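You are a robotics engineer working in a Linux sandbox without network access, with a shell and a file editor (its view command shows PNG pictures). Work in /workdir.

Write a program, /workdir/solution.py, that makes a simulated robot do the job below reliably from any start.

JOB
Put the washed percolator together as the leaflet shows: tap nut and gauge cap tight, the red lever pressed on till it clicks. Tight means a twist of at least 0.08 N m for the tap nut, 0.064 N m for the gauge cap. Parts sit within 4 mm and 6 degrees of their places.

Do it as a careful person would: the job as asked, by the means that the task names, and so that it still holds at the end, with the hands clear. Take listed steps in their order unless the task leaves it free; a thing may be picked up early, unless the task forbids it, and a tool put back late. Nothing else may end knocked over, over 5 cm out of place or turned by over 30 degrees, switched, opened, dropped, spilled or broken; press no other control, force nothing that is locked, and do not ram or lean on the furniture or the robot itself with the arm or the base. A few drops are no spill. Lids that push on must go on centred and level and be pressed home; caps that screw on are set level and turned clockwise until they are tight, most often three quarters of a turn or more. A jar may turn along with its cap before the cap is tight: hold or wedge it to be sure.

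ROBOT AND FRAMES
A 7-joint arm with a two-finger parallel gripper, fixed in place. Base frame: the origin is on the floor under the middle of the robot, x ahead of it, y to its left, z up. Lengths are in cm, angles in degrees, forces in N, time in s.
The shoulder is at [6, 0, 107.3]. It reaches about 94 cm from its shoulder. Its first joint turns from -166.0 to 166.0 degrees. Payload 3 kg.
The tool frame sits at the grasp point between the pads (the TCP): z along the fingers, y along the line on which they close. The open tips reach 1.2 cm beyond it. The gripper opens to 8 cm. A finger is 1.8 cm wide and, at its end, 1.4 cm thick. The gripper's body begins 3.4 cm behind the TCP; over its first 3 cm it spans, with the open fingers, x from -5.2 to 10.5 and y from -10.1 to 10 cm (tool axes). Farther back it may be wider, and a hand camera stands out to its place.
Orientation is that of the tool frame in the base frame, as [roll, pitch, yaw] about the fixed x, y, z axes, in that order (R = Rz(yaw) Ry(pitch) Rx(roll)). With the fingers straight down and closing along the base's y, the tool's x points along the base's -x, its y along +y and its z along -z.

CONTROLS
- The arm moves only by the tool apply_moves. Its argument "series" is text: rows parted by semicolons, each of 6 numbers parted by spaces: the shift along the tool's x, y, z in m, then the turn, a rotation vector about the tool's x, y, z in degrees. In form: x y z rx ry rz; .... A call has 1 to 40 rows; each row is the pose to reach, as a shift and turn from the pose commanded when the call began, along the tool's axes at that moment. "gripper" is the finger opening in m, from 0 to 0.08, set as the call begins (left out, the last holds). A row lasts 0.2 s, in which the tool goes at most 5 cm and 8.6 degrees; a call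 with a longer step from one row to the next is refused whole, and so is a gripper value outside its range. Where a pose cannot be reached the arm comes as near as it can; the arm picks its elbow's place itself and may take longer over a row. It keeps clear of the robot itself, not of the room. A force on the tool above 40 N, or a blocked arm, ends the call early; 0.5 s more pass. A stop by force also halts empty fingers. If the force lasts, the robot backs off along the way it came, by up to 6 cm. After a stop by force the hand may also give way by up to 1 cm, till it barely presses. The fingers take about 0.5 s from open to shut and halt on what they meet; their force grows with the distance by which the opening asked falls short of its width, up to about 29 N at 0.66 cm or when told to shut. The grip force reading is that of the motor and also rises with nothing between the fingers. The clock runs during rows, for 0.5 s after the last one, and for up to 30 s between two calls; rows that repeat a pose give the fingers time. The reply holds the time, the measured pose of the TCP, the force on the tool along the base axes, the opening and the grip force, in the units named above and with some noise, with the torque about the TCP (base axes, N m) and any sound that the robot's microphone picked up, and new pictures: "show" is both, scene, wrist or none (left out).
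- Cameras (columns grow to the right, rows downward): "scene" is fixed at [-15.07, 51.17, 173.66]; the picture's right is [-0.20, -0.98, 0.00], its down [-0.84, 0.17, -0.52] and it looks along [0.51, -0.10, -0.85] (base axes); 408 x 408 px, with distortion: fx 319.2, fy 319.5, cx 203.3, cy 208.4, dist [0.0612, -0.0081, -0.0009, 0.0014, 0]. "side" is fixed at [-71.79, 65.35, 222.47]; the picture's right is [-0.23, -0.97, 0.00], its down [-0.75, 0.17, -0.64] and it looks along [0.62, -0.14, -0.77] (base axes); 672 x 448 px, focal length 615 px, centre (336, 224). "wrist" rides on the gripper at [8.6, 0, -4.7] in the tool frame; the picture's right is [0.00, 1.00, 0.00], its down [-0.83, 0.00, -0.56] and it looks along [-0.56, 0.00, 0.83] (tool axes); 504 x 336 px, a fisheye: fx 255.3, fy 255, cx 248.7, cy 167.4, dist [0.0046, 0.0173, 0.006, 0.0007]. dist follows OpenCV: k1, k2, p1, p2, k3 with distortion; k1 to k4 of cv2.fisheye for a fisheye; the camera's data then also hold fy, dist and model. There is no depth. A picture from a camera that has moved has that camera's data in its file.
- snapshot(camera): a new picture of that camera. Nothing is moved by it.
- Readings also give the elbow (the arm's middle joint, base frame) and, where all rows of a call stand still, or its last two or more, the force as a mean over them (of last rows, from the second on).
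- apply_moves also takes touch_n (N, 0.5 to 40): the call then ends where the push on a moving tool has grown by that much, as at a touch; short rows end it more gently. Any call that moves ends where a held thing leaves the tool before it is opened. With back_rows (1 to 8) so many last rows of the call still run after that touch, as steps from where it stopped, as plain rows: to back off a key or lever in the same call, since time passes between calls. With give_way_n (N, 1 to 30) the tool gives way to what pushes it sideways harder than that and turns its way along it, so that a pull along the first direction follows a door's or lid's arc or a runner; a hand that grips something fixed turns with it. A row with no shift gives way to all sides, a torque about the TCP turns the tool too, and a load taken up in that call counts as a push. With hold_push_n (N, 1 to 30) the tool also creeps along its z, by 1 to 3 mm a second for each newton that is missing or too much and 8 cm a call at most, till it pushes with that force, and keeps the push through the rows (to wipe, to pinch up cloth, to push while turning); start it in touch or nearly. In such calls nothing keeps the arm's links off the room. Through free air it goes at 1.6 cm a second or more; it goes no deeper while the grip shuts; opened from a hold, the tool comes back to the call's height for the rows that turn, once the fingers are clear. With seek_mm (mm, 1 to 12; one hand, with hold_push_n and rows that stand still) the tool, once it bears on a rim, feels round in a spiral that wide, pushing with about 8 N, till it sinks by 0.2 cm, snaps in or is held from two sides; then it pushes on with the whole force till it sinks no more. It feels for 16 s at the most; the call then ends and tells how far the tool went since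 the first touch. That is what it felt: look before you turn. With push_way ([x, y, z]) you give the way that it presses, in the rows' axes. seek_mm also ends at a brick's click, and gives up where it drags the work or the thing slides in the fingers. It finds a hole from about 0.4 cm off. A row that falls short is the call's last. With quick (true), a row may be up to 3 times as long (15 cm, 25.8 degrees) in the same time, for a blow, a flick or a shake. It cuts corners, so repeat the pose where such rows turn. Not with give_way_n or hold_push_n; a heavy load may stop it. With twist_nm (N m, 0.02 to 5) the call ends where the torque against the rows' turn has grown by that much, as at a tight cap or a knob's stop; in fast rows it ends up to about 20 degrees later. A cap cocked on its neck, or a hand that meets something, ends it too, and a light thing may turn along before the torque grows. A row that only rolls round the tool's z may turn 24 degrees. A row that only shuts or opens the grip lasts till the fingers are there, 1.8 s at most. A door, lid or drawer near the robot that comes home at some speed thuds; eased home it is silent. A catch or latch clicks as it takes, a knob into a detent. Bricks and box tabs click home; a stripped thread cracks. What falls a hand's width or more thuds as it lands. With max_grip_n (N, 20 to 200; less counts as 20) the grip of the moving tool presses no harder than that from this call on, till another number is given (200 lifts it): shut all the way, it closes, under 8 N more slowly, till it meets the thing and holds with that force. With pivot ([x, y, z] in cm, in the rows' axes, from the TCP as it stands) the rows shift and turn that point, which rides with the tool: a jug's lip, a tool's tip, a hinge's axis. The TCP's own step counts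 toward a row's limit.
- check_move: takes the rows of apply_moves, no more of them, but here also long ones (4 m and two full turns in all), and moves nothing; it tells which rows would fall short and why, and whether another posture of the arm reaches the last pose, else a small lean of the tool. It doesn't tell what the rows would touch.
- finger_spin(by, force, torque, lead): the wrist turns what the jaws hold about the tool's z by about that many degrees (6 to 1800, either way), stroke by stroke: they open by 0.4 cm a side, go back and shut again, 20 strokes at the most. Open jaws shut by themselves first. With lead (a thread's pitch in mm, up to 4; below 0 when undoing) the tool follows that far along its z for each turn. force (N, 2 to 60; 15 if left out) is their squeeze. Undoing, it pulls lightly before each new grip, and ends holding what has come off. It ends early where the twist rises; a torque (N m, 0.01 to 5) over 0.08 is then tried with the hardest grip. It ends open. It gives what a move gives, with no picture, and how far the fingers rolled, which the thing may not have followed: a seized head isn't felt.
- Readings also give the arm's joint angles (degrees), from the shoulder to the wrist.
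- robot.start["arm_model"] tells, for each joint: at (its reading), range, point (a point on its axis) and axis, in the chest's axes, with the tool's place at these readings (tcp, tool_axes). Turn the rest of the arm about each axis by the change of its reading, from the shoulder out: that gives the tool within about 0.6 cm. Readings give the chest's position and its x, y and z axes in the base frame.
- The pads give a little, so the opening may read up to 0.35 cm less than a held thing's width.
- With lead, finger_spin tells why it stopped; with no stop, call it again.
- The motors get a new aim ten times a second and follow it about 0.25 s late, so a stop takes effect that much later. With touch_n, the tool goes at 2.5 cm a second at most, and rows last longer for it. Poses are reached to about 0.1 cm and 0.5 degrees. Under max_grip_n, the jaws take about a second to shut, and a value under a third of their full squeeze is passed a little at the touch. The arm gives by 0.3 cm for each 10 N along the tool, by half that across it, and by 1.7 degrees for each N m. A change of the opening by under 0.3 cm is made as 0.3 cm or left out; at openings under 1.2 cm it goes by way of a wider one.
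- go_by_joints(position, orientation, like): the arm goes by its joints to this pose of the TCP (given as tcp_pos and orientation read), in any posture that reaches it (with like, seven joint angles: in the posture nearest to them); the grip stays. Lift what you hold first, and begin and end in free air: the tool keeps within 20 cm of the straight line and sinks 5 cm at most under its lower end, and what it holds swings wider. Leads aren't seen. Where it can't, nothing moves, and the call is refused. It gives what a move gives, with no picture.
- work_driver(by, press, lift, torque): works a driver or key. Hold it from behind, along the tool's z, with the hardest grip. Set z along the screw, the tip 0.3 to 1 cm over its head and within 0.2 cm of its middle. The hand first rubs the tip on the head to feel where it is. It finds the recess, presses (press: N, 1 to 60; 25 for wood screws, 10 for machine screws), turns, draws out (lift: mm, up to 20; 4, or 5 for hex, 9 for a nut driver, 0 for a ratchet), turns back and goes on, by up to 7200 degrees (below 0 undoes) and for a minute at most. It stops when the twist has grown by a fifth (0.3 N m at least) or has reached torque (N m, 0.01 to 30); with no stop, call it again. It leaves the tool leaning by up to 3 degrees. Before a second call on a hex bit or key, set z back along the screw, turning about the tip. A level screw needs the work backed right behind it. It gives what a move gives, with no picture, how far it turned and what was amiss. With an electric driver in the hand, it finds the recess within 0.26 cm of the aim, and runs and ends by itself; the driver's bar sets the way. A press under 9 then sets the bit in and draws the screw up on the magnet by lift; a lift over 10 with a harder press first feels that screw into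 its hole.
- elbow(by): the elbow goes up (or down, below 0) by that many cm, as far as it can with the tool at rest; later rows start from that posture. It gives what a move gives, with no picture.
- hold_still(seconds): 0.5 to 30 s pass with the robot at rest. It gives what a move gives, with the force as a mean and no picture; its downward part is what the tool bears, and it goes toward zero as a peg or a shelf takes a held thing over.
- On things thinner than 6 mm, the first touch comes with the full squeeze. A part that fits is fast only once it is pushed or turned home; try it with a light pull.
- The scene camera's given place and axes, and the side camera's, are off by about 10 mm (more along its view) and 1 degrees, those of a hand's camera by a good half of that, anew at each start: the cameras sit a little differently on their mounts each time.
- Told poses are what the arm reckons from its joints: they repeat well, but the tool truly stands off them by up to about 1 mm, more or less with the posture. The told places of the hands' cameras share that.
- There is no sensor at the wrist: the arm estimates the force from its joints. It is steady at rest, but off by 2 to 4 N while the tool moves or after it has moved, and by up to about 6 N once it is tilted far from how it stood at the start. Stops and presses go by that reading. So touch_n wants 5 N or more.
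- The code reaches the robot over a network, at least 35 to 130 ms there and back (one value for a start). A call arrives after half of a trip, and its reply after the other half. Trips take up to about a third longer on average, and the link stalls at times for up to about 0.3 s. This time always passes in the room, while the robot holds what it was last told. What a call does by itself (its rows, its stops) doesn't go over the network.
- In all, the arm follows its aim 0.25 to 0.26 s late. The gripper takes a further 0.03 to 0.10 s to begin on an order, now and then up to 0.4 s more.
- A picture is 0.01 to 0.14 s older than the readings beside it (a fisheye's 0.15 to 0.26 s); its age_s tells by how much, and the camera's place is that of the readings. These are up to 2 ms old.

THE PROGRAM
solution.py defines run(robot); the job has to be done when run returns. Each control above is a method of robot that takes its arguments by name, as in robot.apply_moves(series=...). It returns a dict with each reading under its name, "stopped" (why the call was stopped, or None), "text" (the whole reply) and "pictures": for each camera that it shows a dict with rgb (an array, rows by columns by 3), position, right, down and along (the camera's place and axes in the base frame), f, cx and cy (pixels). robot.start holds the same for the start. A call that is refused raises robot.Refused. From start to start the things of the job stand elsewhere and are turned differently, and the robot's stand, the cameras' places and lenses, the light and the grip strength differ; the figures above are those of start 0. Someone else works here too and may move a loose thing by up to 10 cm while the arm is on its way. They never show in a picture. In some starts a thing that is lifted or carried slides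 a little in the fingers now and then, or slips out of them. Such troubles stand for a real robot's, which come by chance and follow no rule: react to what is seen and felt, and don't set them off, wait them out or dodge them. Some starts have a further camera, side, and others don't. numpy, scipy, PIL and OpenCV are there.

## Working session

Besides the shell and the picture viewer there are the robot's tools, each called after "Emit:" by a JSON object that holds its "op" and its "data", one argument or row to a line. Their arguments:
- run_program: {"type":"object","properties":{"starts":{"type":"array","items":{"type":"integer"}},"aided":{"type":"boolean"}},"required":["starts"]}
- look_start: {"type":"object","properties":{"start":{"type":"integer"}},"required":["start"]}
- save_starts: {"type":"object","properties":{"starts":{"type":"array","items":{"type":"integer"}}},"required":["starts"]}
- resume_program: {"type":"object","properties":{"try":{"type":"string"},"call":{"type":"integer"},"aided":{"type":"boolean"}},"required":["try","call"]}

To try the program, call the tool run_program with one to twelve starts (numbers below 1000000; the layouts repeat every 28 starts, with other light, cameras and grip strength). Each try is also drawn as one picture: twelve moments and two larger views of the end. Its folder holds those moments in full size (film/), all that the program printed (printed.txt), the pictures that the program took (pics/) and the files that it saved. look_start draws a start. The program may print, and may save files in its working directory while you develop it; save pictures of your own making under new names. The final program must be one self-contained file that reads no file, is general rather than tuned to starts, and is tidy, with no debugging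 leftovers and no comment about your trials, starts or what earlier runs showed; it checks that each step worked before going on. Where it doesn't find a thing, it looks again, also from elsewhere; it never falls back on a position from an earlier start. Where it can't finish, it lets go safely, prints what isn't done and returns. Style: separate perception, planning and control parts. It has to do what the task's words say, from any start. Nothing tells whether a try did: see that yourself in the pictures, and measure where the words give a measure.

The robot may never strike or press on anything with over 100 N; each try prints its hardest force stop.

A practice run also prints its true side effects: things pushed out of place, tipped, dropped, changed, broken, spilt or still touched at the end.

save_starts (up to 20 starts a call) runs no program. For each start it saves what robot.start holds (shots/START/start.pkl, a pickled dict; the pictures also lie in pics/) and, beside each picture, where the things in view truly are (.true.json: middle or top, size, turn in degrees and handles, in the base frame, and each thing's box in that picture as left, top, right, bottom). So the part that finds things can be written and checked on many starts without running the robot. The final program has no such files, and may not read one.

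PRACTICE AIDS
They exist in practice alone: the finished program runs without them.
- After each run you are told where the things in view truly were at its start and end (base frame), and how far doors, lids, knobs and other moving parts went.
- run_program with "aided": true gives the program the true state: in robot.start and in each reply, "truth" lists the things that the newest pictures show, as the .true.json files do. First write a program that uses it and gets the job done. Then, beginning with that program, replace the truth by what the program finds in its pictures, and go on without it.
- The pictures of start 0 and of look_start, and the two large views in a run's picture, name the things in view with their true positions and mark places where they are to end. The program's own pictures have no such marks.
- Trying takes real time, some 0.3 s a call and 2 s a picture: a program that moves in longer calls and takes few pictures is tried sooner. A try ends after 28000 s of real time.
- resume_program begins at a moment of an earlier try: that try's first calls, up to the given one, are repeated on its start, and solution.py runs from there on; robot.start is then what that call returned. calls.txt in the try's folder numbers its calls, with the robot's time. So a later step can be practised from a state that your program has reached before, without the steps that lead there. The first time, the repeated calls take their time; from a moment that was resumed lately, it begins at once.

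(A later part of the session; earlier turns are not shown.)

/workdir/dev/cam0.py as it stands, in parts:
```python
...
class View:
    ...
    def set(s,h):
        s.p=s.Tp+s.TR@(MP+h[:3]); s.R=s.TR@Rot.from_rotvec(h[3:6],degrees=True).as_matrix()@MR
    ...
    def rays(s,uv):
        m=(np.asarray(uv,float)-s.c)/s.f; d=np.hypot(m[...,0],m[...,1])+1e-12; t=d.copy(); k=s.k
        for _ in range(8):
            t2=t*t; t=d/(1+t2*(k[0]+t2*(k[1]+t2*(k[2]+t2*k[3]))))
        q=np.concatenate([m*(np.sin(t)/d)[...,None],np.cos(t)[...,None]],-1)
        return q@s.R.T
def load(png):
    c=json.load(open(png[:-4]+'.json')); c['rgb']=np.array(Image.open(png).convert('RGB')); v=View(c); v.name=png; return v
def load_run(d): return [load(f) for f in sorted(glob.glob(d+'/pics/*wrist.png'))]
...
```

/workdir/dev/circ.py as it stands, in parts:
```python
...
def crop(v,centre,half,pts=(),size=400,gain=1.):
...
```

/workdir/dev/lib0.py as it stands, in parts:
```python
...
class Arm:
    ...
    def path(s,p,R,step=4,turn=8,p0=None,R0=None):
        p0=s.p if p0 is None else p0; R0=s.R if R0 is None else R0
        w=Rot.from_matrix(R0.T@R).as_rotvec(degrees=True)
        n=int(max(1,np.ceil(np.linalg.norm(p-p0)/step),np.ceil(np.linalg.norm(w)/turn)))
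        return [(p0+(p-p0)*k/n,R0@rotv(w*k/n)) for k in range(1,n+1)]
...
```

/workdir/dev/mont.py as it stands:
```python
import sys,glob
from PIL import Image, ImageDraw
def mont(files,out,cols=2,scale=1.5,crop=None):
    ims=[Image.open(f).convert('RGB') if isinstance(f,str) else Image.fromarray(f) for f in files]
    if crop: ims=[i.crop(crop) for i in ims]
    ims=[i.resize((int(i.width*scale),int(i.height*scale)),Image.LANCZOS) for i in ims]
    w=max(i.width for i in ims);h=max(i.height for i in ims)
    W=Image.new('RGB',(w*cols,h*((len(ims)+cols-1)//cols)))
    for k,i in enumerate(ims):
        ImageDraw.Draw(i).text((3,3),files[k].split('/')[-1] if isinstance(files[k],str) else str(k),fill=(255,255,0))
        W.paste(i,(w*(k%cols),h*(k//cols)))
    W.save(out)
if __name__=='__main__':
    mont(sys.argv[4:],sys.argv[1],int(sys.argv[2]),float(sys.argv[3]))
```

```bash
cd /workdir; cat dev/cam0.py; cat dev/circ.py; cat dev/kin1.py; cat dev/truth.py; tail -n 80 solution.py
```

```text
import numpy as np, cv2, pickle, json, glob
from scipy.spatial.transform import Rotation as Rot
from scipy.optimize import least_squares
from PIL import Image
np.set_printoptions(precision=3,suppress=True,linewidth=160)
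MP=np.array([8.565,0,-4.778]); MR=np.array([[0,1,0],[-.8267,0,-.5627],[-.5627,0,.8267]]).T
MR=Rot.from_matrix(MR).as_matrix()
class View:
    def __init__(s,c):
        s.rgb=c['rgb']; s.f=np.array([c['f'],c.get('fy',c['f'])]); s.c=np.array([c['cx'],c['cy']]); s.k=np.array(c['dist'])
        R=Rot.from_matrix(np.array([c['right'],c['down'],c['along']]).T).as_matrix()
        s.TR=R@MR.T; s.Tp=np.array(c['position'])-s.TR@MP
        s.set(np.zeros(6))
    def set(s,h):
        s.p=s.Tp+s.TR@(MP+h[:3]); s.R=s.TR@Rot.from_rotvec(h[3:6],degrees=True).as_matrix()@MR
    def proj(s,X):
        q=(np.asarray(X,float)-s.p)@s.R
        r=np.hypot(q[...,0],q[...,1])+1e-12; t=np.arctan2(r,q[...,2]); t2=t*t; k=s.k
        d=t*(1+t2*(k[0]+t2*(k[1]+t2*(k[2]+t2*k[3]))))
        return q[...,:2]*(d/r)[...,None]*s.f+s.c
    def rays(s,uv):
        m=(np.asarray(uv,float)-s.c)/s.f; d=np.hypot(m[...,0],m[...,1])+1e-12; t=d.copy(); k=s.k
        for _ in range(8):
            t2=t*t; t=d/(1+t2*(k[0]+t2*(k[1]+t2*(k[2]+t2*k[3]))))
        q=np.concatenate([m*(np.sin(t)/d)[...,None],np.cos(t)[...,None]],-1)
        return q@s.R.T
def load(png):
    c=json.load(open(png[:-4]+'.json')); c['rgb']=np.array(Image.open(png).convert('RGB')); v=View(c); v.name=png; return v
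def load_run(d): return [load(f) for f in sorted(glob.glob(d+'/pics/*wrist.png'))]
def tri(views,uvs):
    A=np.zeros((3,3));b=np.zeros(3)
    for v,uv in zip(views,uvs):
        d=v.rays(uv); M=np.eye(3)-np.outer(d,d); A+=M; b+=M@v.p
    return np.linalg.solve(A,b)
def sift_calib(V,verbose=True):
    sift=cv2.SIFT_create(contrastThreshold=0.02,enable_precise_upscale=True)
    F=[]
    for v in V:
        m=np.full(v.rgb.shape[:2],255,np.uint8); m[235:,:175]=0; m[235:,325:]=0
        k,d=sift.detectAndCompute(cv2.cvtColor(v.rgb,cv2.COLOR_RGB2GRAY),m)
        F.append((np.array([a.pt for a in k]),d))
    bf=cv2.BFMatcher(); P=[]
    for i in range(len(V)):
        for j in range(i):
            if np.linalg.norm(V[i].p-V[j].p)<2: continue
            mm=[a for a,b in bf.knnMatch(F[i][1],F[j][1],k=2) if a.distance<.7*b.distance]
            if len(mm)<8: continue
            a=F[i][0][[m.queryIdx for m in mm]]; b=F[j][0][[m.trainIdx for m in mm]]
            P.append((i,j,(V[i].rays(a)@V[i].R),(V[j].rays(b)@V[j].R)))
    def res(h):
        for v in V: v.set(h)
        o=[]
        for i,j,a,b in P:
            a=a@V[i].R.T;b=b@V[j].R.T;t=V[j].p-V[i].p;t=t/np.linalg.norm(t)
            na=np.cross(t,a);nb=np.cross(t,b)
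            o.append(255*(na*b).sum(1)/np.sqrt((na*na).sum(1)+(nb*nb).sum(1)))
        return np.concatenate(o)
    h=np.zeros(6)
    for sc in (4,1,.4):
        r=least_squares(res,h,loss='cauchy',f_scale=sc,diff_step=None,x_scale=1.0); h=r.x
    e=res(h)
    if verbose: print('h',h,'n',len(e),'inl',(abs(e)<1).sum(),'med',np.median(abs(e)),'sd',np.sqrt(np.diag(np.linalg.inv(r.jac.T@r.jac)))*.4)
    return h
import sys; sys.path.insert(0,'dev')
from cam0 import *
from mont import mont
def prep(v):
    if not hasattr(v,'img'): v.img=cv2.GaussianBlur(v.rgb.astype(np.float32),(0,0),0.6)
def edge_search(v,uv,n,L,mode=0):
    prep(v)
    s=np.arange(-L-1,L+1.01,.25,dtype=np.float32)
    q=(uv[:,None]+n[:,None]*s[None,:,None]).astype(np.float32)
    P=cv2.remap(v.img,q[...,0],q[...,1],cv2.INTER_CUBIC,borderMode=cv2.BORDER_REPLICATE)
    if mode==2:
        g=P.mean(2); g=g[:,4:-4]-.5*(g[:,:-8]+g[:,8:]); g=np.maximum(g,0)*3; s=s[4:-4]
    else:
        d=P[:,4:]-P[:,:-4]; s=s[2:-2]
        g=np.linalg.norm(d,axis=2) if mode==0 else np.maximum(mode*d.sum(2)/1.73,0)
    pk=np.zeros_like(g); pk[:,1:-1]=np.where((g[:,1:-1]>=g[:,:-2])&(g[:,1:-1]>g[:,2:]),g[:,1:-1],0)
    i=np.clip((pk*np.exp(-.5*(s/L)**2)).argmax(1),1,len(s)-2); a=np.arange(len(i))
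    den=g[a,i-1]-2*g[a,i]+g[a,i+1]
    off=s[i]+.125*(g[a,i-1]-g[a,i+1])/np.minimum(den,-1e-6)
    return np.where(pk[a,i]>0,off,0),pk[a,i]
def inside(uv):
    u,w=uv[:,0],uv[:,1]
    return (u>3)&(u<500)&(w>3)&(w<332)&~((w>245)&((u<155)|(u>335)))
def circle(c,r,n=72,a0=0,a1=360):
    a=np.radians(np.linspace(a0,a1,n,endpoint=False)); return np.stack([c[0]+r*np.cos(a),c[1]+r*np.sin(a),np.full(n,c[2])],1),np.stack([-np.sin(a),np.cos(a),0*a],1)
def fit(model,x0,Ls=(6,4,2.5,1.5,1.5),verbose=True):
    """model(x)-> list of (view, pts, tangents, mode)"""
    x=np.array(x0,float)
    for L in Ls:
        obs=[]
        for v,X,T,mode in model(x):
            uv=v.proj(X); t=v.proj(X+.01*T)-uv; t/=np.linalg.norm(t,axis=1)[:,None]; n=np.stack([t[:,1],-t[:,0]],1)
            if np.sum((uv-uv.mean(0))*n)<0: n=-n
            off,g=edge_search(v,uv,n,L,mode)
            obs.append((uv+n*off[:,None],n,inside(uv)*np.clip((g-2)/10,0,1)))
        def res(x): return np.concatenate([((v.proj(X)-e)*n).sum(1)*w for (v,X,T,m),(e,n,w) in zip(model(x),obs)]+[(x-x0)*.3])
        x=least_squares(res,x,loss='cauchy',f_scale=L/4,max_nfev=8).x
    if verbose: print(' med',[round(float(np.median(abs(((v.proj(X)-e)*n).sum(1))[w>.5])),2) if (w>.5).any() else None for (v,X,T,m),(e,n,w) in zip(model(x),obs)])
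    return x
def crop(v,centre,half,pts=(),size=400,gain=1.):
    c=v.proj(np.array(centre,float)); hp=half*255/np.linalg.norm(v.p-centre); s=size/(2*hp)
    M=np.array([[s,0,size/2-s*c[0]],[0,s,size/2-s*c[1]]])
    im=cv2.warpAffine(v.rgb,M,(size,size),flags=cv2.INTER_CUBIC)
    im=(255*(im/255.)**(1/gain)).astype(np.uint8)
    for X in pts:
        for u in v.proj(X)@M[:,:2].T+M[:,2]:
            if abs(u).max()<1e4: cv2.circle(im,(int(u[0]*8),int(u[1]*8)),6,(0,255,0),-1,cv2.LINE_AA,3)
    return im
def section(v,base,rmax,z0,z1,px=60,gain=1.,axis=(0,0,1),grid=True):
    """resample the vertical plane through base that faces the camera, with a cm grid"""
    base=np.array(base,float); axis=np.array(axis,float); s=np.cross(axis,v.p-base); s/=np.linalg.norm(s)
    r=np.arange(-rmax,rmax,1/px); z=np.arange(z1,z0,-1/px)
    q=v.proj(base+r[None,:,None]*s+z[:,None,None]*axis).astype(np.float32)
    im=cv2.remap(v.rgb,q[...,0],q[...,1],cv2.INTER_CUBIC); im=(255*(im/255.)**(1/gain)).astype(np.uint8)
    if grid:
      for k in range(int(np.ceil(z0)),int(z1)+1):
        y=int((z1-k)*px); cv2.putText(im,str(k),(0,y),0,.4,(255,255,0))
        for j in np.arange(-int(rmax),int(rmax)+.1,.5): cv2.circle(im,(int((j+rmax)*px),y),1,(0,255,0),-1)
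    return im
import sys; sys.path.insert(0,'dev')
from truth import *
from cam0 import *
from mont import mont
from lib0 import rotv
OFF=np.array([[6,0,107.3],[0,0,0],[0,0,31.6],[8.25,0,0],[-8.25,0,38.4],[0,0,0],[-8.8,0,20.7]])
def frames(q):
    R=np.eye(3);p=np.zeros(3);o=[]
    for i in range(7):
        p=p+R@OFF[i]; R=R@rotv(np.eye(3)[2-i%2]*q[i]); o.append((p,R))
    return o
def ring(c,ax,r):
    ax=np.array(ax,float);u=np.cross(ax,[1,0,0]) if abs(ax[0])<.9 else np.cross(ax,[0,1,0]);u/=np.linalg.norm(u);v=np.cross(ax,u);a=np.linspace(0,2*np.pi,40)
    return np.array(c)+r*(np.cos(a)[:,None]*u+np.sin(a)[:,None]*v)
def box(lo,hi):
    o=[]
    for k in range(3):
        for a in (0,1):
            for b in (0,1):
                p=np.zeros((2,3));p[:,k]=lo[k],hi[k];p[:,(k+1)%3]=(lo,hi)[a][(k+1)%3];p[:,(k+2)%3]=(lo,hi)[b][(k+2)%3];o.append(p)
    return o
W={4:[ring([0,4,0],[0,1,0],5),ring([0,12,0],[0,1,0],4.5),ring([0,0,-24],[0,0,1],5.7),ring([0,7,-12],[0,0,1],4)],5:[ring([0,-4.4,0],[0,1,0],4.8),ring([-8.8,0,-8.2],[0,0,1],4.4),ring([-8.8,0,5],[0,0,1],4.4)],
 6:box([-3.2,-10.2,-10],[3.2,10.2,-3.4])+[ring([0,0,-10],[0,0,1],4.4),np.array([[-5.2,-10,-3.4],[-5.2,10,-3.4]]),np.array([[10.5,-2,-3.4],[10.5,2,-3.4]]),np.array([[0,-4,0],[0,4,0]])]}
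ims=[]
for s,cam in [(6,'scene'),(5,'scene'),(4,'scene'),(14,'scene'),(1,'scene'),(13,'scene')]:
    st=start(s);c=st['pictures'][cam];F=frames(st['joint angles'])
    def pr(X):
        q=(X-c['position'])@np.array([c['right'],c['down'],c['along']]).T
        return cv2.projectPoints(q,np.zeros(3),np.zeros(3),np.array([[c['f'],0,c['cx']],[0,c.get('fy',c['f']),c['cy']],[0,0,1]]),c.get('dist',np.zeros(5)))[0][:,0]
    ctr=pr(F[5][0][None]*.6+F[6][0][None]*.4)[0];S=3
    M=np.array([[S,0,270-S*ctr[0]],[0,S,270-S*ctr[1]]]);im=cv2.warpAffine(c['rgb'],M,(540,540),flags=cv2.INTER_CUBIC)
    for k,ws in W.items():
        for w in ws: cv2.polylines(im,[(pr(w@F[k][1].T+F[k][0])*S+M[:,2]).astype(np.int32)],False,(0,200,0),1,cv2.LINE_AA)
    ims.append(im)
mont(ims,'view/a.png',3,1)
import json,glob,pickle
def truth(s):
    d={}
    for f in glob.glob(f'/workdir/shots/{s}/pics/*.true.json'):
        for t in json.load(open(f))['things']:
            d[t['name']]=t
    return d
def start(s): return pickle.load(open(f'/workdir/shots/{s}/start.pkl','rb'))
if __name__=='__main__':
    for s in range(28):
        d=truth(s); st=start(s)
        print(s,st['tcp_pos'],st['orientation'],list(st['pictures']), st['chest position'], st['pictures']['scene']['position'])
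        for n in sorted(d):
            t=d[n]; print('   ',n.ljust(16),t['centre'],t['size'],t['yaw'],t['tilt'],t['foot_top_z'])
def look_pose(target,dist,az,elev):
    """camera looks at target along azimuth az, elev degrees below the horizon; fingers under the camera in the picture"""
    a,e=np.radians(az),np.radians(elev)
    along=np.array([np.cos(a)*np.cos(e),np.sin(a)*np.cos(e),-np.sin(e)])
    right=np.array([-np.sin(a),np.cos(a),0])
    dn=np.cross(along,right)
    Rc=np.array([right,dn,along]).T
    R=Rc@CAMR.T
    pc=np.asarray(target,float)-dist*along
    return pc-R@CAMP,R
class Arm:
    def __init__(s,robot):
        s.r=robot; s.last=robot.start; s.p,s.R=pose_of(robot.start); s.log=[]
    def rows(s,poses):
        out=[]
        for p,R in poses:
            d=s.R.T@(p-s.p)/100; w=Rot.from_matrix(s.R.T@R).as_rotvec(degrees=True)
            out.append(' '.join(f'{x:.5f}' for x in (*d,*w)))
        return '; '.join(out)
    def path(s,p,R,step=4,turn=8,p0=None,R0=None):
        p0=s.p if p0 is None else p0; R0=s.R if R0 is None else R0
        w=Rot.from_matrix(R0.T@R).as_rotvec(degrees=True)
        n=int(max(1,np.ceil(np.linalg.norm(p-p0)/step),np.ceil(np.linalg.norm(w)/turn)))
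        return [(p0+(p-p0)*k/n,R0@rotv(w*k/n)) for k in range(1,n+1)]
    def run(s,poses,**kw):
        while poses:
            part,poses=poses[:40],poses[40:]
            r=s.r.apply_moves(series=s.rows(part),**kw); s.last=r
            s.p,s.R=part[-1]
            mp,mR=pose_of(r)
            if r['stopped'] or np.linalg.norm(mp-s.p)>1.0:
                print('   stop/short:',r['text'].replace('\n',' | ')[:900],' wanted',s.p)
                s.p,s.R=mp,mR
                break
        return r
    def go(s,p,R=None,step=4,turn=8,hold=1,**kw):
        R=s.R if R is None else R
        ps=s.path(np.asarray(p,float),R,step,turn)
        return s.run(ps+[ps[-1]]*hold,**kw)
    def snap(s,tag,cam='wrist'):
        r=s.r.snapshot(camera=cam)
        s.log.append((tag,{k:v for k,v in r.items()},s.last['tcp_pos'],s.last['orientation']))
        print('snap',len(s.log)-1,tag,s.last['tcp_pos'],s.last['orientation'],s.last['joint angles'])
        return r
    def save(s): pickle.dump(s.log,open('log.pkl','wb'))
def things(r): return {t['name']:t for t in r['truth']}
Z=np.array([0,0,1.])
def brief(tag,r):
    t=[l for l in r['text'].split('\n') if not l.startswith(('joint angles','elbow','chest'))]
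    print(tag,'|',' | '.join(t).replace('contact_force','F').replace('orientation','o').replace('ft_torque','T').replace('gripper_force','gf').replace('grip_width','w').replace('tcp_pos','p'))
def tell(r,*names):
    for t in r.get('truth',[]):
        if t['name'] in names: print('     truth',t['name'],t['centre'],t['yaw'],t['tilt'],t['foot_top_z'])
def sync(A): A.p,A.R=pose_of(A.last)
def goto(A,p,R=None,**kw):
    R=A.R if R is None else R
    A.go(p,R,**kw); sync(A); r=A.go(p,R,hold=0); return r
def grip(A,w,**kw): return A.go(A.p,gripper=w/100,hold=0,**kw)
def touch(A,d,n=6,step=.3,**kw):
    ps=A.path(A.p+d,A.R,step)
    r=A.r.apply_moves(series=A.rows(ps),touch_n=n,**kw); A.last=r; sync(A); return r
def raw(A,ps,**kw):
    r=A.r.apply_moves(series=A.rows(ps),**kw); A.last=r; sync(A); return r
def short(tag,r):
    extra=[l for l in r['text'].split('\n') if not l.startswith(('joint','elbow','chest','time','tcp_pos','orient','contact_f','ft_t','grip','mean f'))]
    print(tag,r['time'],r['tcp_pos'],r['orientation'],'F',r['contact_force'],'T',r['ft_torque'],'w',r['grip_width'],r['gripper_force'],extra)
def run(robot):
    A=Arm(robot)
    tap=np.array([38.66,28.2,0])
    def yaw(r): return [(t['yaw'],t['foot_top_z'][0]) for t in r['truth'] if t['name'] in('tap nut','percolator')]
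    z=86.6; n=0
    for k in range(16):
        grip(A,5.2)
        goto(A,tap+z*Z,down(247))
        grip(A,0)
        for j in range(1,5):
            z-=.3*11/360
            r=A.go(tap+z*Z,down(247-11*j),hold=0); print(k,247-11*j-360,r['orientation'][2],r['ft_torque'][2],r['contact_force'],r['grip_width'],yaw(r),r['stopped'],[l for l in r['text'].split('\n')[7:] if not l.startswith(('joint','elbow','chest'))])
            n+=r['ft_torque'][2]>.42
            if n>=5: return
```

```bash
cd /workdir; cat dev/summ.py; python3 dev/summ.py | cut -c1-260 | head -80; ls runs/010_start0 runs/010_start0/film; tail -n 30 runs/010_start0/calls.txt | cut -c1-200; ls runs/004_start0/pics | head -30
```

```text
import sys; sys.path.insert(0,'dev')
from truth import *
import numpy as np
names=['tap plunger','tap nut','tap lever','sight tube','gauge cap','pump stem','filter basket','spreader plate','percolator lid']
for s in range(28):
    d=truth(s); st=start(s)
    p=d['percolator']
    o=f"{s:2d} {'S' if 'side' in st['pictures'] else '-'} P({p['centre'][0]:.0f},{p['centre'][1]:.0f},{p['yaw']:.0f}) "
    for n in names:
        if n not in d: o+=n[-4:]+'? '; continue
        t=d[n]; c=t['centre']
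        o+=f"{n[-4:]}({c[0]:.0f},{c[1]:.0f}|r{np.hypot(c[0]-6,c[1]):.0f}"+(f"|T{t['tilt']}" if t['tilt']>1 else '')+") "
    print(o)
print(set(str(truth(s)[n]['size'])+n for s in range(28) for n in truth(s)))
 0 S P(48,37,-45) nger(6,53|r53)  nut(12,53|r53) ever(20,47|r49|T91) tube(55,13|r51)  cap(23,44|r47) stem(88,33|r89) sket(70,23|r68) late(67,5|r61)  lid(27,60|r64) 
 1 S P(48,37,-45) nger(10,50|r50)  nut(14,50|r51) ever(19,46|r48) tube(54,13|r50)  cap(25,43|r47) stem(86,34|r87) sket(69,24|r67) late(66,6|r60)  lid(27,60|r64) 
 2 S P(50,39,-44) nger(14,52|r52)  nut(19,56|r57) ever(13,60|r60|T91) tube(62,14|r58)  cap(29,45|r51) stem(88,20|r84) sket(76,26|r74) late(74,7|r68)  lid(33,65|r70) 
 3 S P(52,2,-90) nger(37,38|r49)  nut(42,34|r49) ever(36,45|r54|T100) tube(45,-24|r46)  cap(41,25|r43) stem(68,-39|r73) sket(64,-24|r62) late(50,-37|r58)  lid(58,36|r63) 
 4 S P(44,41,-45) nger(11,48|r48)  nut(9,58|r58) ever(4,64|r64|T73) tube(56,15|r53)  cap(19,49|r51) stem(80,23|r77) sket(69,28|r69) late(69,9|r64)  lid(26,65|r68) 
 5 S P(47,36,-45) nger(5,54|r54)  nut(15,52|r53) ever(8,58|r58|T83) tube(55,14|r51)  cap(26,42|r47) stem(86,32|r87) sket(70,25|r68) late(67,6|r61)  lid(29,61|r65) 
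 6 S P(41,37,-43) nger(3,56|r56)  nut(6,51|r51) ever(13,46|r46|T91) tube(48,14|r44)  cap(13,36|r37|T90) stem(68,38|r73) sket(63,25|r62) late(60,6|r54)  lid(20,63|r64) 
 7 S P(44,34,-45) nger(5,47|r47)  nut(8,53|r53) ever(11,47|r47|T100) tube(54,11|r49)  cap(16,42|r43) stem(79,10|r74) sket(68,22|r66) late(65,4|r59)  lid(22,60|r63) 
 8 S P(49,31,-44) nger(15,58|r59)  nut(16,49|r50) ever(12,54|r55|T100) tube(59,9|r54)  cap(25,41|r45) stem(90,24|r87) sket(74,19|r71) late(70,1|r64)  lid(32,58|r64) 
 9 S P(70,8,-90) nger(52,34|r57)  nut(58,41|r66) ever(50,25|r51|T100) tube(60,-14|r56)  cap(59,26|r59) stem(77,-34|r79) sket(77,-18|r74) late(62,-28|r63)  lid(75,39|r80) 
10 S P(52,48,-45) nger(25,48|r52)  nut(14,68|r68) ever(24,62|r64|T91) tube(62,24|r61)  cap(29,54|r59) stem(91,29|r90) sket(76,36|r79) late(75,18|r71)  lid(33,72|r77) 
11 S P(47,36,-45) nger(6,57|r57)  nut(12,54|r55) ever(10,61|r61|T91) tube(56,12|r52)  cap(18,44|r45) stem(81,44|r87) sket(71,23|r69) late(68,4|r62)  lid(27,61|r65) 
12 S P(48,37,-45) nger(5,57|r57)  nut(14,52|r52) ever(12,57|r57|T91) tube(59,11|r54)  cap(24,46|r49) stem(82,20|r79) sket(72,24|r70) late(72,5|r66)  lid(25,64|r67) 
13 S P(50,41,-44) nger(12,63|r63)  nut(18,57|r59) ever(17,50|r51|T73) tube(59,18|r56)  cap(28,48|r53) stem(88,19|r84) sket(74,27|r74) late(70,9|r65)  lid(32,66|r71) 
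14 S P(60,-2,-90) nger(44,41|r56)  nut(49,31|r53) ever(48,26|r49) tube(52,-27|r53)  cap(48,18|r46) stem(72,-44|r79) sket(70,-29|r70) late(55,-41|r64)  lid(63,30|r65) 
15 S P(55,45,-43) nger(17,66|r67)  nut(22,58|r60) ever(25,52|r55|T91) tube(68,20|r65)  cap(33,49|r56) stem(91,22|r88) sket(82,32|r82) late(80,13|r75)  lid(34,68|r73) 
16 S P(52,34,-45) nger(8,53|r53)  nut(15,52|r53) ever(25,47|r50|T91) tube(59,11|r54)  cap(27,37|r43) stem(86,42|r90) sket(73,21|r71) late(70,3|r64)  lid(33,58|r63) 
17 S P(44,40,-44) nger(3,59|r59)  nut(9,54|r54) ever(7,60|r60|T91) tube(52,18|r49)  cap(18,47|r49) stem(84,25|r82) sket(66,28|r67) late(63,10|r58)  lid(24,65|r67) 
18 S P(52,48,-45) nger(14,59|r60)  nut(20,65|r66) ever(26,46|r51|T91) tube(61,26|r60)  cap(27,55|r59) stem(88,29|r87) sket(75,37|r78) late(73,18|r69)  lid(32,73|r78) 
19 S P(70,-8,-90) nger(55,41|r64|T90)  nut(56,29|r57) ever(50,14|r47|T100) tube(63,-31|r65)  cap(58,22|r57) stem(84,-49|r92) sket(80,-36|r82) late(63,-45|r73)  lid(75,26|r74) 
20 S P(48,30,-45) nger(10,43|r43)  nut(11,46|r46) ever(15,38|r39|T86) tube(60,10|r55)  cap(22,37|r40) stem(83,13|r78) sket(74,21|r71) late(72,3|r66)  lid(25,54|r58) 
21 S P(44,47,-45) nger(7,60|r60)  nut(8,67|r67) ever(14,64|r64|T91) tube(54,25|r55)  cap(17,57|r58) stem(79,29|r78) sket(69,35|r73) late(66,17|r62)  lid(23,75|r77) 
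22 S P(38,41,-42) nger(3,59|r59)  nut(8,55|r55) ever(-4,54|r55|T100) tube(45,17|r43)  cap(16,46|r48) stem(74,36|r77) sket(62,26|r62) late(57,9|r51)  lid(18,65|r66) 
23 S P(35,39,-43) nger(-4,57|r58)  nut(3,56|r56) ever(8,55|r55|T91) tube(44,17|r42)  cap(12,47|r48) stem(79,40|r83) sket(60,26|r60) late(56,8|r50)  lid(15,67|r68) 
24 S P(41,44,-45) nger(0,67|r67)  nut(4,62|r63) ever(9,57|r57) tube(52,17|r49)  cap(13,56|r56) stem(79,24|r76) sket(65,30|r66) late(65,11|r60)  lid(19,71|r72) 
25 S P(69,2,-88) nger(53,47|r67)  nut(59,37|r65) ever(58,30|r61) tube(59,-22|r57)  cap(57,25|r57) stem(77,-39|r81) sket(78,-27|r77) late(63,-35|r67)  lid(74,36|r77) 
26 S P(48,44,-45) nger(16,54|r55)  nut(19,58|r60) ever(19,47|r49|T91) tube(55,21|r53)  cap(24,51|r54) stem(82,35|r83) sket(70,31|r71) late(66,13|r61)  lid(30,69|r73) 
27 S P(48,44,-45) nger(18,48|r50)  nut(15,59|r60) ever(19,55|r56|T91) tube(56,20|r54)  cap(23,51|r54) stem(78,49|r88) sket(70,31|r71) late(67,12|r62)  lid(30,69|r73) 
{'[20.6, 20.6, 5.3]percolator lid', '[27.0, 32.0, 3.8]teal parts tray', '[28.0, 29.5, 24.6]percolator', '[4.2, 4.2, 1.8]tap nut', '[4.4, 4.4, 15.2]pump stem', '[27.0, 32.0, 1.1]blue parts tray', '[1.2, 1.2, 16.6]sight tube', '[14.4, 14.4, 2.0]spreader plate', 
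runs/010_start0:
calls.txt
film
film.png
printed.txt
solution.py

runs/010_start0/film:
00_103s.png
01_109s.png
02_115s.png
03_122s.png
04_129s.png
05_140s.png
06_148s.png
07_156s.png
08_165s.png
09_175s.png
10_185s.png
11_195s.png
128 162.1 s apply_moves
129 163.5 s apply_moves
130 164.5 s apply_moves
131 165.5 s apply_moves
132 166.5 s apply_moves
133 167.4 s apply_moves
134 168.8 s apply_moves
135 170.8 s apply_moves
136 171.6 s apply_moves
137 173.1 s apply_moves
138 174.0 s apply_moves
139 175.0 s apply_moves
140 176.0 s apply_moves
141 176.9 s apply_moves
142 178.3 s apply_moves
143 180.3 s apply_moves
144 181.1 s apply_moves
145 182.1 s apply_moves
146 183.0 s apply_moves
147 184.0 s apply_moves
148 185.0 s apply_moves
149 186.0 s apply_moves
150 186.9 s apply_moves
151 188.9 s apply_moves
152 189.7 s apply_moves
153 190.7 s apply_moves
154 191.6 s apply_moves
155 192.6 s apply_moves
156 193.6 s apply_moves
157 194.6 s apply_moves
000_scene.json
000_scene.png
000_side.json
000_side.png
000_wrist.json
000_wrist.png
006_wrist.json
006_wrist.png
008_wrist.json
008_wrist.png
010_wrist.json
010_wrist.png
013_wrist.json
013_wrist.png
015_wrist.json
015_wrist.png
017_wrist.json
017_wrist.png
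020_wrist.json
020_wrist.png
021_scene.json
021_scene.png
```

View /workdir/start0/pics/000_side.png

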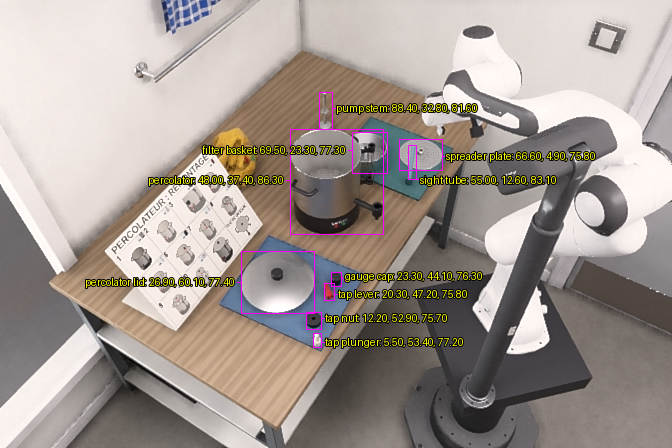

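```bash
cd /workdir; ls view runs/004_start0/pics; python3 dev/mont.py view/a.png 3 1 runs/004_start0/pics/*wrist.png
```

```text
runs/004_start0/pics:
000_scene.json
000_scene.png
000_side.json
000_side.png
000_wrist.json
000_wrist.png
006_wrist.json
006_wrist.png
008_wrist.json
008_wrist.png
010_wrist.json
010_wrist.png
013_wrist.json
013_wrist.png
015_wrist.json
015_wrist.png
017_wrist.json
017_wrist.png
020_wrist.json
020_wrist.png
021_scene.json
021_scene.png

view:
a.png
b.png
c.png
scenes0.png
scenes1.png
```

View /workdir/view/a.png

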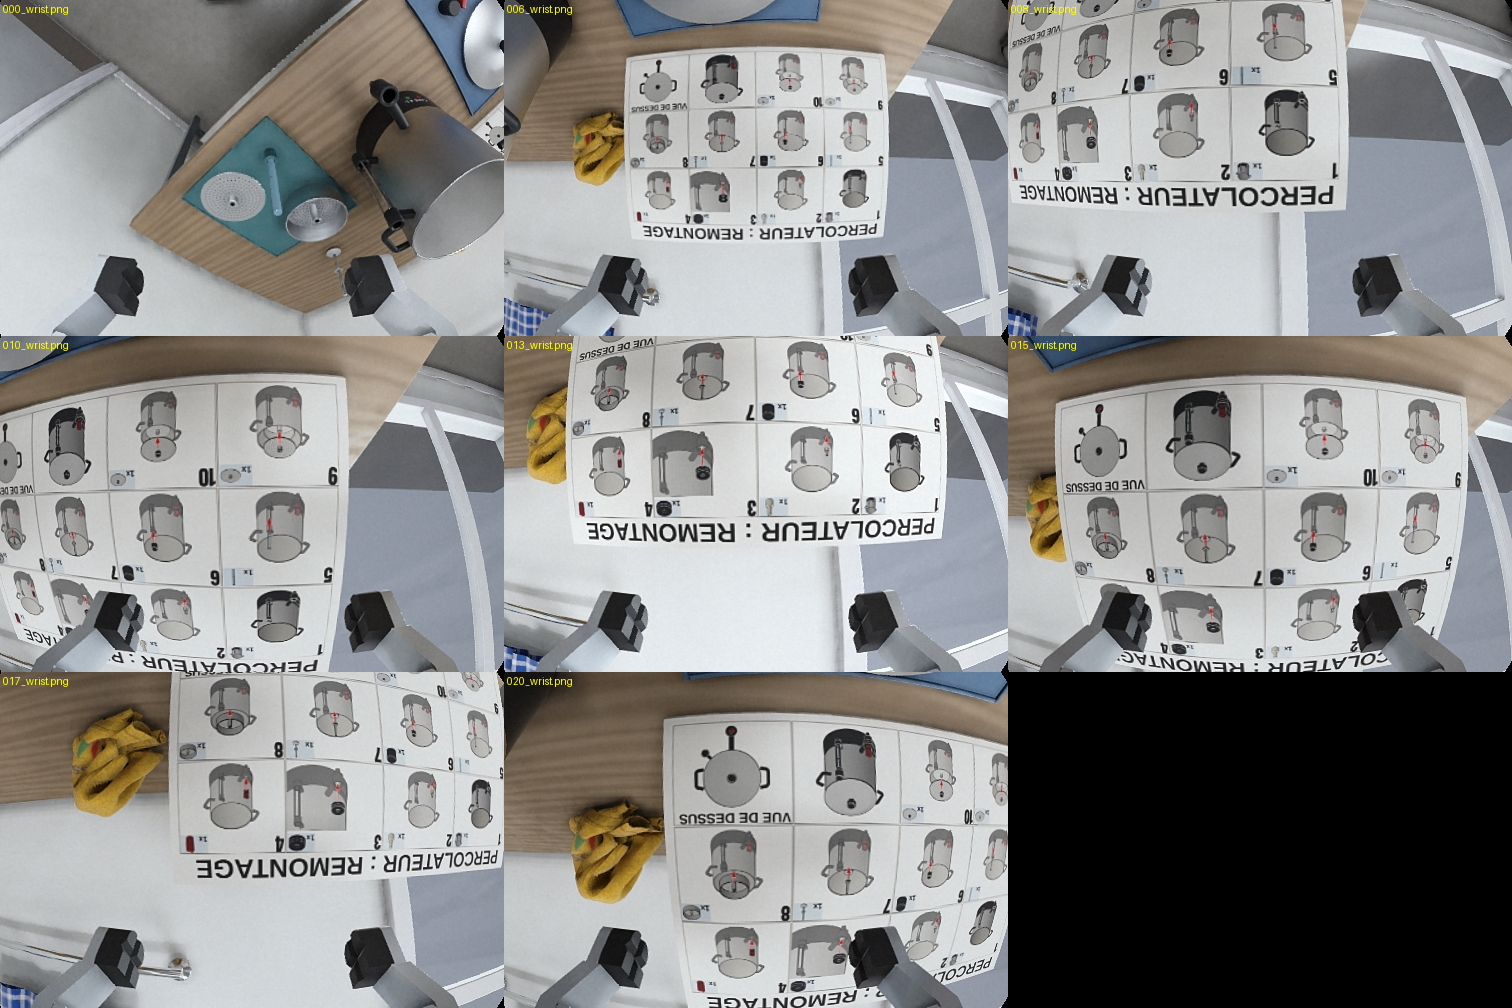

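```bash
cd /workdir; cat > /tmp/z.py <<'E'
import sys; sys.path.insert(0,'dev')
from mont import mont
import cv2,numpy as np
from PIL import Image
def cr(f,c,h,S=500):
    im=np.array(Image.open(f).convert('RGB'))[max(0,c[1]-h):c[1]+h,max(0,c[0]-h):c[0]+h][::-1,::-1]
    return cv2.resize(im,(S,S),interpolation=cv2.INTER_CUBIC)
d='runs/004_start0/pics/'
mont([cr(d+'020_wrist.png',(228,95),50),cr(d+'020_wrist.png',(350,100),50),cr(d+'015_wrist.png',(195,98),50),cr(d+'017_wrist.png',(232,130),50),cr(d+'015_wrist.png',(92,100),45),cr(d+'013_wrist.png',(105,130),45)],'view/a.png',3,1)
E
python3 /tmp/z.py; python3 -c "
import json;d=json.load(open('shots/1/pics/000_scene.true.json'))
print(d.keys())
for t in d['things']: print(t)
"
```

```text
dict_keys(['time_s', 'things'])
{'name': 'percolator', 'centre': [48.0, 37.4, 86.3], 'size': [28.0, 29.5, 24.6], 'yaw': -45.0, 'tilt': 0, 'foot_top_z': [74.0, 98.6], 'box': [201, 139, 274, 229]}
{'name': 'tap plunger', 'centre': [9.5, 50.1, 77.2], 'size': [2.0, 2.0, 4.9], 'yaw': -18.0, 'tilt': 0, 'foot_top_z': [74.8, 79.7], 'box': [219, 303, 224, 313]}
{'name': 'sight tube', 'centre': [54.4, 13.4, 83.1], 'size': [1.2, 1.2, 16.6], 'yaw': -43.0, 'tilt': 0, 'foot_top_z': [74.8, 91.4]}
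{'name': 'pump stem', 'centre': [85.6, 34.4, 81.6], 'size': [4.4, 4.4, 15.2], 'yaw': -139.0, 'tilt': 0, 'foot_top_z': [74.0, 89.2], 'box': [226, 109, 237, 140]}
{'name': 'filter basket', 'centre': [68.7, 24.4, 77.3], 'size': [14.0, 14.0, 5.0], 'yaw': -43.0, 'tilt': 0, 'foot_top_z': [74.8, 79.8], 'box': [255, 143, 283, 159]}
{'name': 'spreader plate', 'centre': [66.1, 5.9, 75.8], 'size': [14.4, 14.4, 2.0], 'yaw': -43.0, 'tilt': 0, 'foot_top_z': [74.8, 76.8], 'box': [295, 152, 332, 174]}
{'name': 'percolator lid', 'centre': [27.1, 60.4, 77.4], 'size': [20.6, 20.6, 5.3], 'yaw': -40.0, 'tilt': 0, 'foot_top_z': [74.8, 80.1], 'box': [152, 240, 214, 293]}
{'name': 'tap nut', 'centre': [14.1, 50.4, 75.7], 'size': [4.2, 4.2, 1.8], 'yaw': -40.0, 'tilt': 0, 'foot_top_z': [74.8, 76.6], 'box': [211, 290, 225, 305]}
{'name': 'tap lever', 'centre': [19.4, 46.0, 77.1], 'size': [2.1, 2.1, 4.6], 'yaw': -40.0, 'tilt': 0, 'foot_top_z': [74.8, 79.4], 'box': [226, 273, 232, 285]}
{'name': 'gauge cap', 'centre': [25.2, 42.8, 76.3], 'size': [3.0, 3.0, 3.1], 'yaw': 89.0, 'tilt': 0, 'foot_top_z': [74.8, 77.9], 'box': [232, 258, 240, 271]}
{'name': 'blue parts tray', 'centre': [24.1, 56.7, 74.5], 'size': [27.0, 32.0, 1.1], 'yaw': -40.0, 'tilt': 0, 'foot_top_z': [74.0, 75.1], 'box': [132, 225, 258, 331]}
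```

View /workdir/view/a.png

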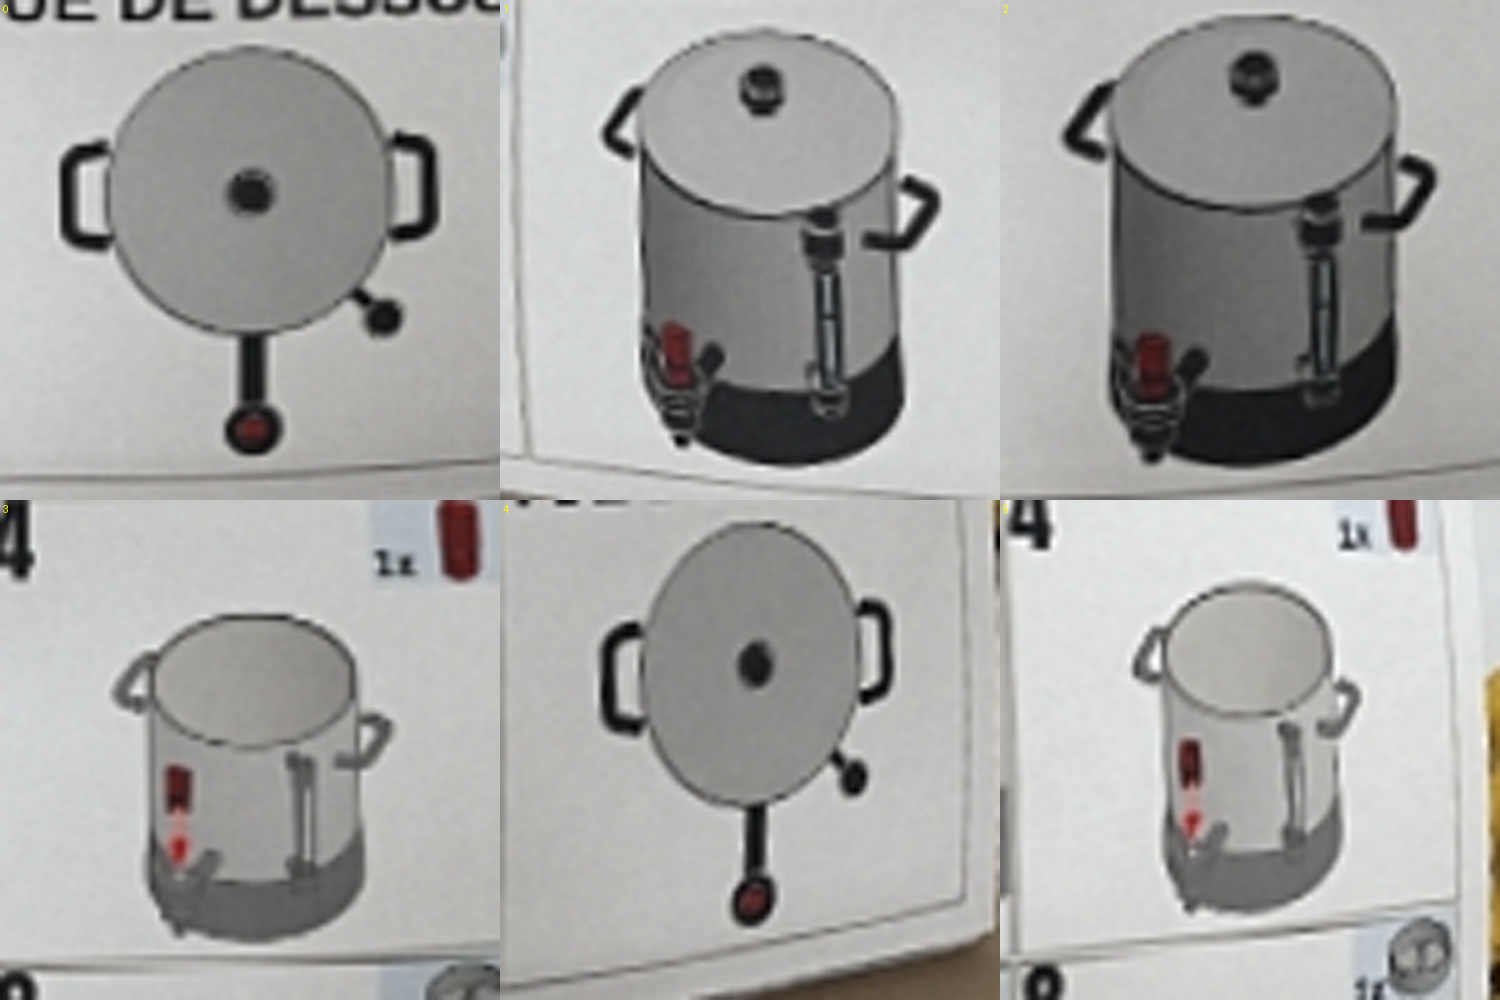

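```bash
cd /workdir; cat > /tmp/z.py <<'E'
import sys; sys.path.insert(0,'dev')
from circ import *
A=load_run('runs/005_start0')[1:]; h=np.load('dev/h0.npy')
for v in A: v.set(h)
v=A[8]
for uv in [(286,152),(206,184)]:
    d=v.rays(uv); print(v.p+d*(75.82-v.p[2])/d[2])
mont([crop(A[i],(20.3,47.2,75.8),4,gain=1.4,size=380) for i in range(6,14)],'view/a.png',4,1)
for i in range(6,14): print(A[i].p)
E
python3 /tmp/z.py; grep -n "" runs/010_start0/printed.txt | tail -n 32 | cut -c1-200; sed -n 1,60p runs/007_start0/solution.py | tail -n 5; tail -n 45 runs/007_start0/solution.py
```

```text
[18.08  47.125 75.82 ]
[22.701 47.596 75.82 ]
[20.633 37.363 87.19 ]
[18.959 32.691 83.377]
[17.605 40.404 86.661]
[15.87  35.791 82.947]
[ 9.485 46.114 86.54 ]
[ 7.819 41.592 82.83 ]
[ 2.834 46.674 88.07 ]
[ 1.145 42.042 84.289]
1:0 -124 -124.3 0.16 [2.6, 0.8, -1.0] 4.16 [(-45.0, 74.0), (57.0, 85.3)] None []
2:0 -135 -135.3 0.15 [4.9, -1.3, -0.8] 4.16 [(-45.0, 74.0), (46.0, 85.3)] None []
3:0 -146 -146.3 0.21 [4.6, -2.7, -0.7] 4.16 [(-45.0, 74.0), (35.0, 85.3)] None []
4:0 -157 -157.1 0.23 [3.8, -2.3, -0.1] 4.16 [(-45.0, 74.0), (25.0, 85.3)] None []
5:1 -124 -124.0 0.12 [1.8, 0.1, -0.7] 4.12 [(-45.0, 74.0), (13.0, 85.3)] None []
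6:1 -135 -135.0 0.25 [2.1, 0.6, 0.6] 4.12 [(-45.0, 74.0), (2.0, 85.3)] None []
7:1 -146 -146.2 0.33 [4.1, -0.1, -0.1] 4.12 [(-45.0, 74.0), (-9.0, 85.3)] None []
8:1 -157 -156.9 0.18 [4.3, -0.4, -1.3] 4.12 [(-45.0, 74.0), (-20.0, 85.3)] None []
9:2 -124 -124.1 0.17 [1.6, -0.4, -1.1] 4.14 [(-45.0, 74.0), (-32.0, 85.3)] None []
10:2 -135 -135.2 0.1 [4.0, -0.7, -1.8] 4.14 [(-45.0, 74.0), (-43.0, 85.3)] None []
11:2 -146 -146.2 0.29 [5.1, -1.5, -1.1] 4.14 [(-45.0, 74.0), (-54.0, 85.3)] None []
12:2 -157 -157.2 0.26 [2.4, -3.4, 0.5] 4.14 [(-45.0, 74.0), (-65.0, 85.2)] None []
13:3 -124 -124.2 0.09 [1.6, 0.6, -0.6] 4.1 [(-45.0, 74.0), (-76.0, 85.2)] None []
14:3 -135 -135.1 0.11 [2.6, -0.4, -0.8] 4.1 [(-45.0, 74.0), (-87.0, 85.2)] None []
15:3 -146 -146.1 0.17 [4.8, 0.7, -1.1] 4.1 [(-45.0, 74.0), (-98.0, 85.2)] None []
16:3 -157 -156.9 0.15 [2.0, -2.9, -0.3] 4.1 [(-45.0, 74.0), (-108.0, 85.2)] None []
17:4 -124 -123.8 0.13 [1.6, 1.5, -0.2] 4.14 [(-45.0, 74.0), (-119.0, 85.2)] None []
18:4 -135 -134.5 0.2 [5.2, 0.4, -1.5] 4.1 [(-45.0, 74.0), (-126.0, 85.2)] None []
19:4 -146 -145.0 0.81 [1.2, -1.6, -0.2] 4.1 [(-45.0, 74.0), (-127.0, 85.2)] None []
20:4 -157 -156.5 0.49 [0.4, 0.8, -0.8] 4.14 [(-45.0, 74.0), (-127.0, 85.2)] None []
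21:5 -124 -123.1 0.71 [1.2, 1.3, 1.9] 4.16 [(-45.0, 74.0), (-126.0, 85.2)] None []
22:5 -135 -134.9 0.3 [2.5, 0.2, 2.3] 4.1 [(-45.0, 74.0), (-126.0, 85.2)] None []
23:5 -146 -145.2 0.74 [0.0, 0.3, 1.7] 4.1 [(-45.0, 74.0), (-127.0, 85.2)] None []
24:5 -157 -156.0 0.62 [2.1, -0.7, -0.6] 4.16 [(-46.0, 74.0), (-127.0, 85.2)] None []
    def save(s): pickle.dump(s.log,open('log.pkl','wb'))
def things(r): return {t['name']:t for t in r['truth']}
Z=np.array([0,0,1.])
def brief(tag,r):
    t=[l for l in r['text'].split('\n') if not l.startswith(('joint angles','elbow','chest'))]
        print('snap',len(s.log)-1,tag,s.last['tcp_pos'],s.last['orientation'],s.last['joint angles'])
        return r
    def save(s): pickle.dump(s.log,open('log.pkl','wb'))
def things(r): return {t['name']:t for t in r['truth']}
Z=np.array([0,0,1.])
def brief(tag,r):
    t=[l for l in r['text'].split('\n') if not l.startswith(('joint angles','elbow','chest'))]
    print(tag,'|',' | '.join(t).replace('contact_force','F').replace('orientation','o').replace('ft_torque','T').replace('gripper_force','gf').replace('grip_width','w').replace('tcp_pos','p'))
def tell(r,*names):
    for t in r.get('truth',[]):
        if t['name'] in names: print('     truth',t['name'],t['centre'],t['yaw'],t['tilt'],t['foot_top_z'])
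def sync(A): A.p,A.R=pose_of(A.last)
def goto(A,p,R=None,**kw):
    R=A.R if R is None else R
    A.go(p,R,**kw); sync(A); r=A.go(p,R,hold=0); return r
def grip(A,w,**kw): return A.go(A.p,gripper=w/100,hold=0,**kw)
def touch(A,d,n=6,step=.3,**kw):
    ps=A.path(A.p+d,A.R,step)
    r=A.r.apply_moves(series=A.rows(ps),touch_n=n,**kw); A.last=r; sync(A); return r
def raw(A,ps,**kw):
    r=A.r.apply_moves(series=A.rows(ps),**kw); A.last=r; sync(A); return r
def run(robot):
    A=Arm(robot)
    tap=np.array([38.68,28.2,0])
    pl=np.array([5.5,53.4,0])
    A.go([30,30,105],down(225)); A.go(pl+95*Z,down(255))
    A.go(pl+84*Z,gripper=.035)
    brief('above',goto(A,pl+[.3,.1,79.1]))
    brief('grip',grip(A,0))
    brief('lift',A.go(pl+[.3,.1,84])); tell(A.snap('held'),'tap plunger')
    A.go([25,35,94],down(225)); brief('over',goto(A,tap+(86.2+4.3+1)*Z)); tell(A.snap('over'),'tap plunger')
    brief('touch',touch(A,-5*Z))
    brief('still',raw(A,[(A.p,A.R)]*3))
    brief('open',grip(A,3))
    A.go(A.p+5*Z); tell(A.snap('in'),'tap plunger')
    nut=np.array([12.17,52.9,0])
    A.go([25,35,95],down(225),gripper=.065); A.go(nut+82*Z,down(255))
    brief('above',goto(A,nut+76.4*Z))
    brief('grip',grip(A,0))
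    brief('lift',A.go(nut+84*Z)); tell(A.snap('held'),'tap nut')
    A.go([25,35,95],down(225)); brief('over',goto(A,tap+91.5*Z)); tell(A.snap('over'),'tap nut')
    brief('touch',touch(A,-6*Z))
    brief('still',raw(A,[(A.p,A.R)]*3))
    tell(A.snap('on'),'tap nut','tap plunger'); A.snap('s','scene'); A.snap('s','side')
    A.save()
```

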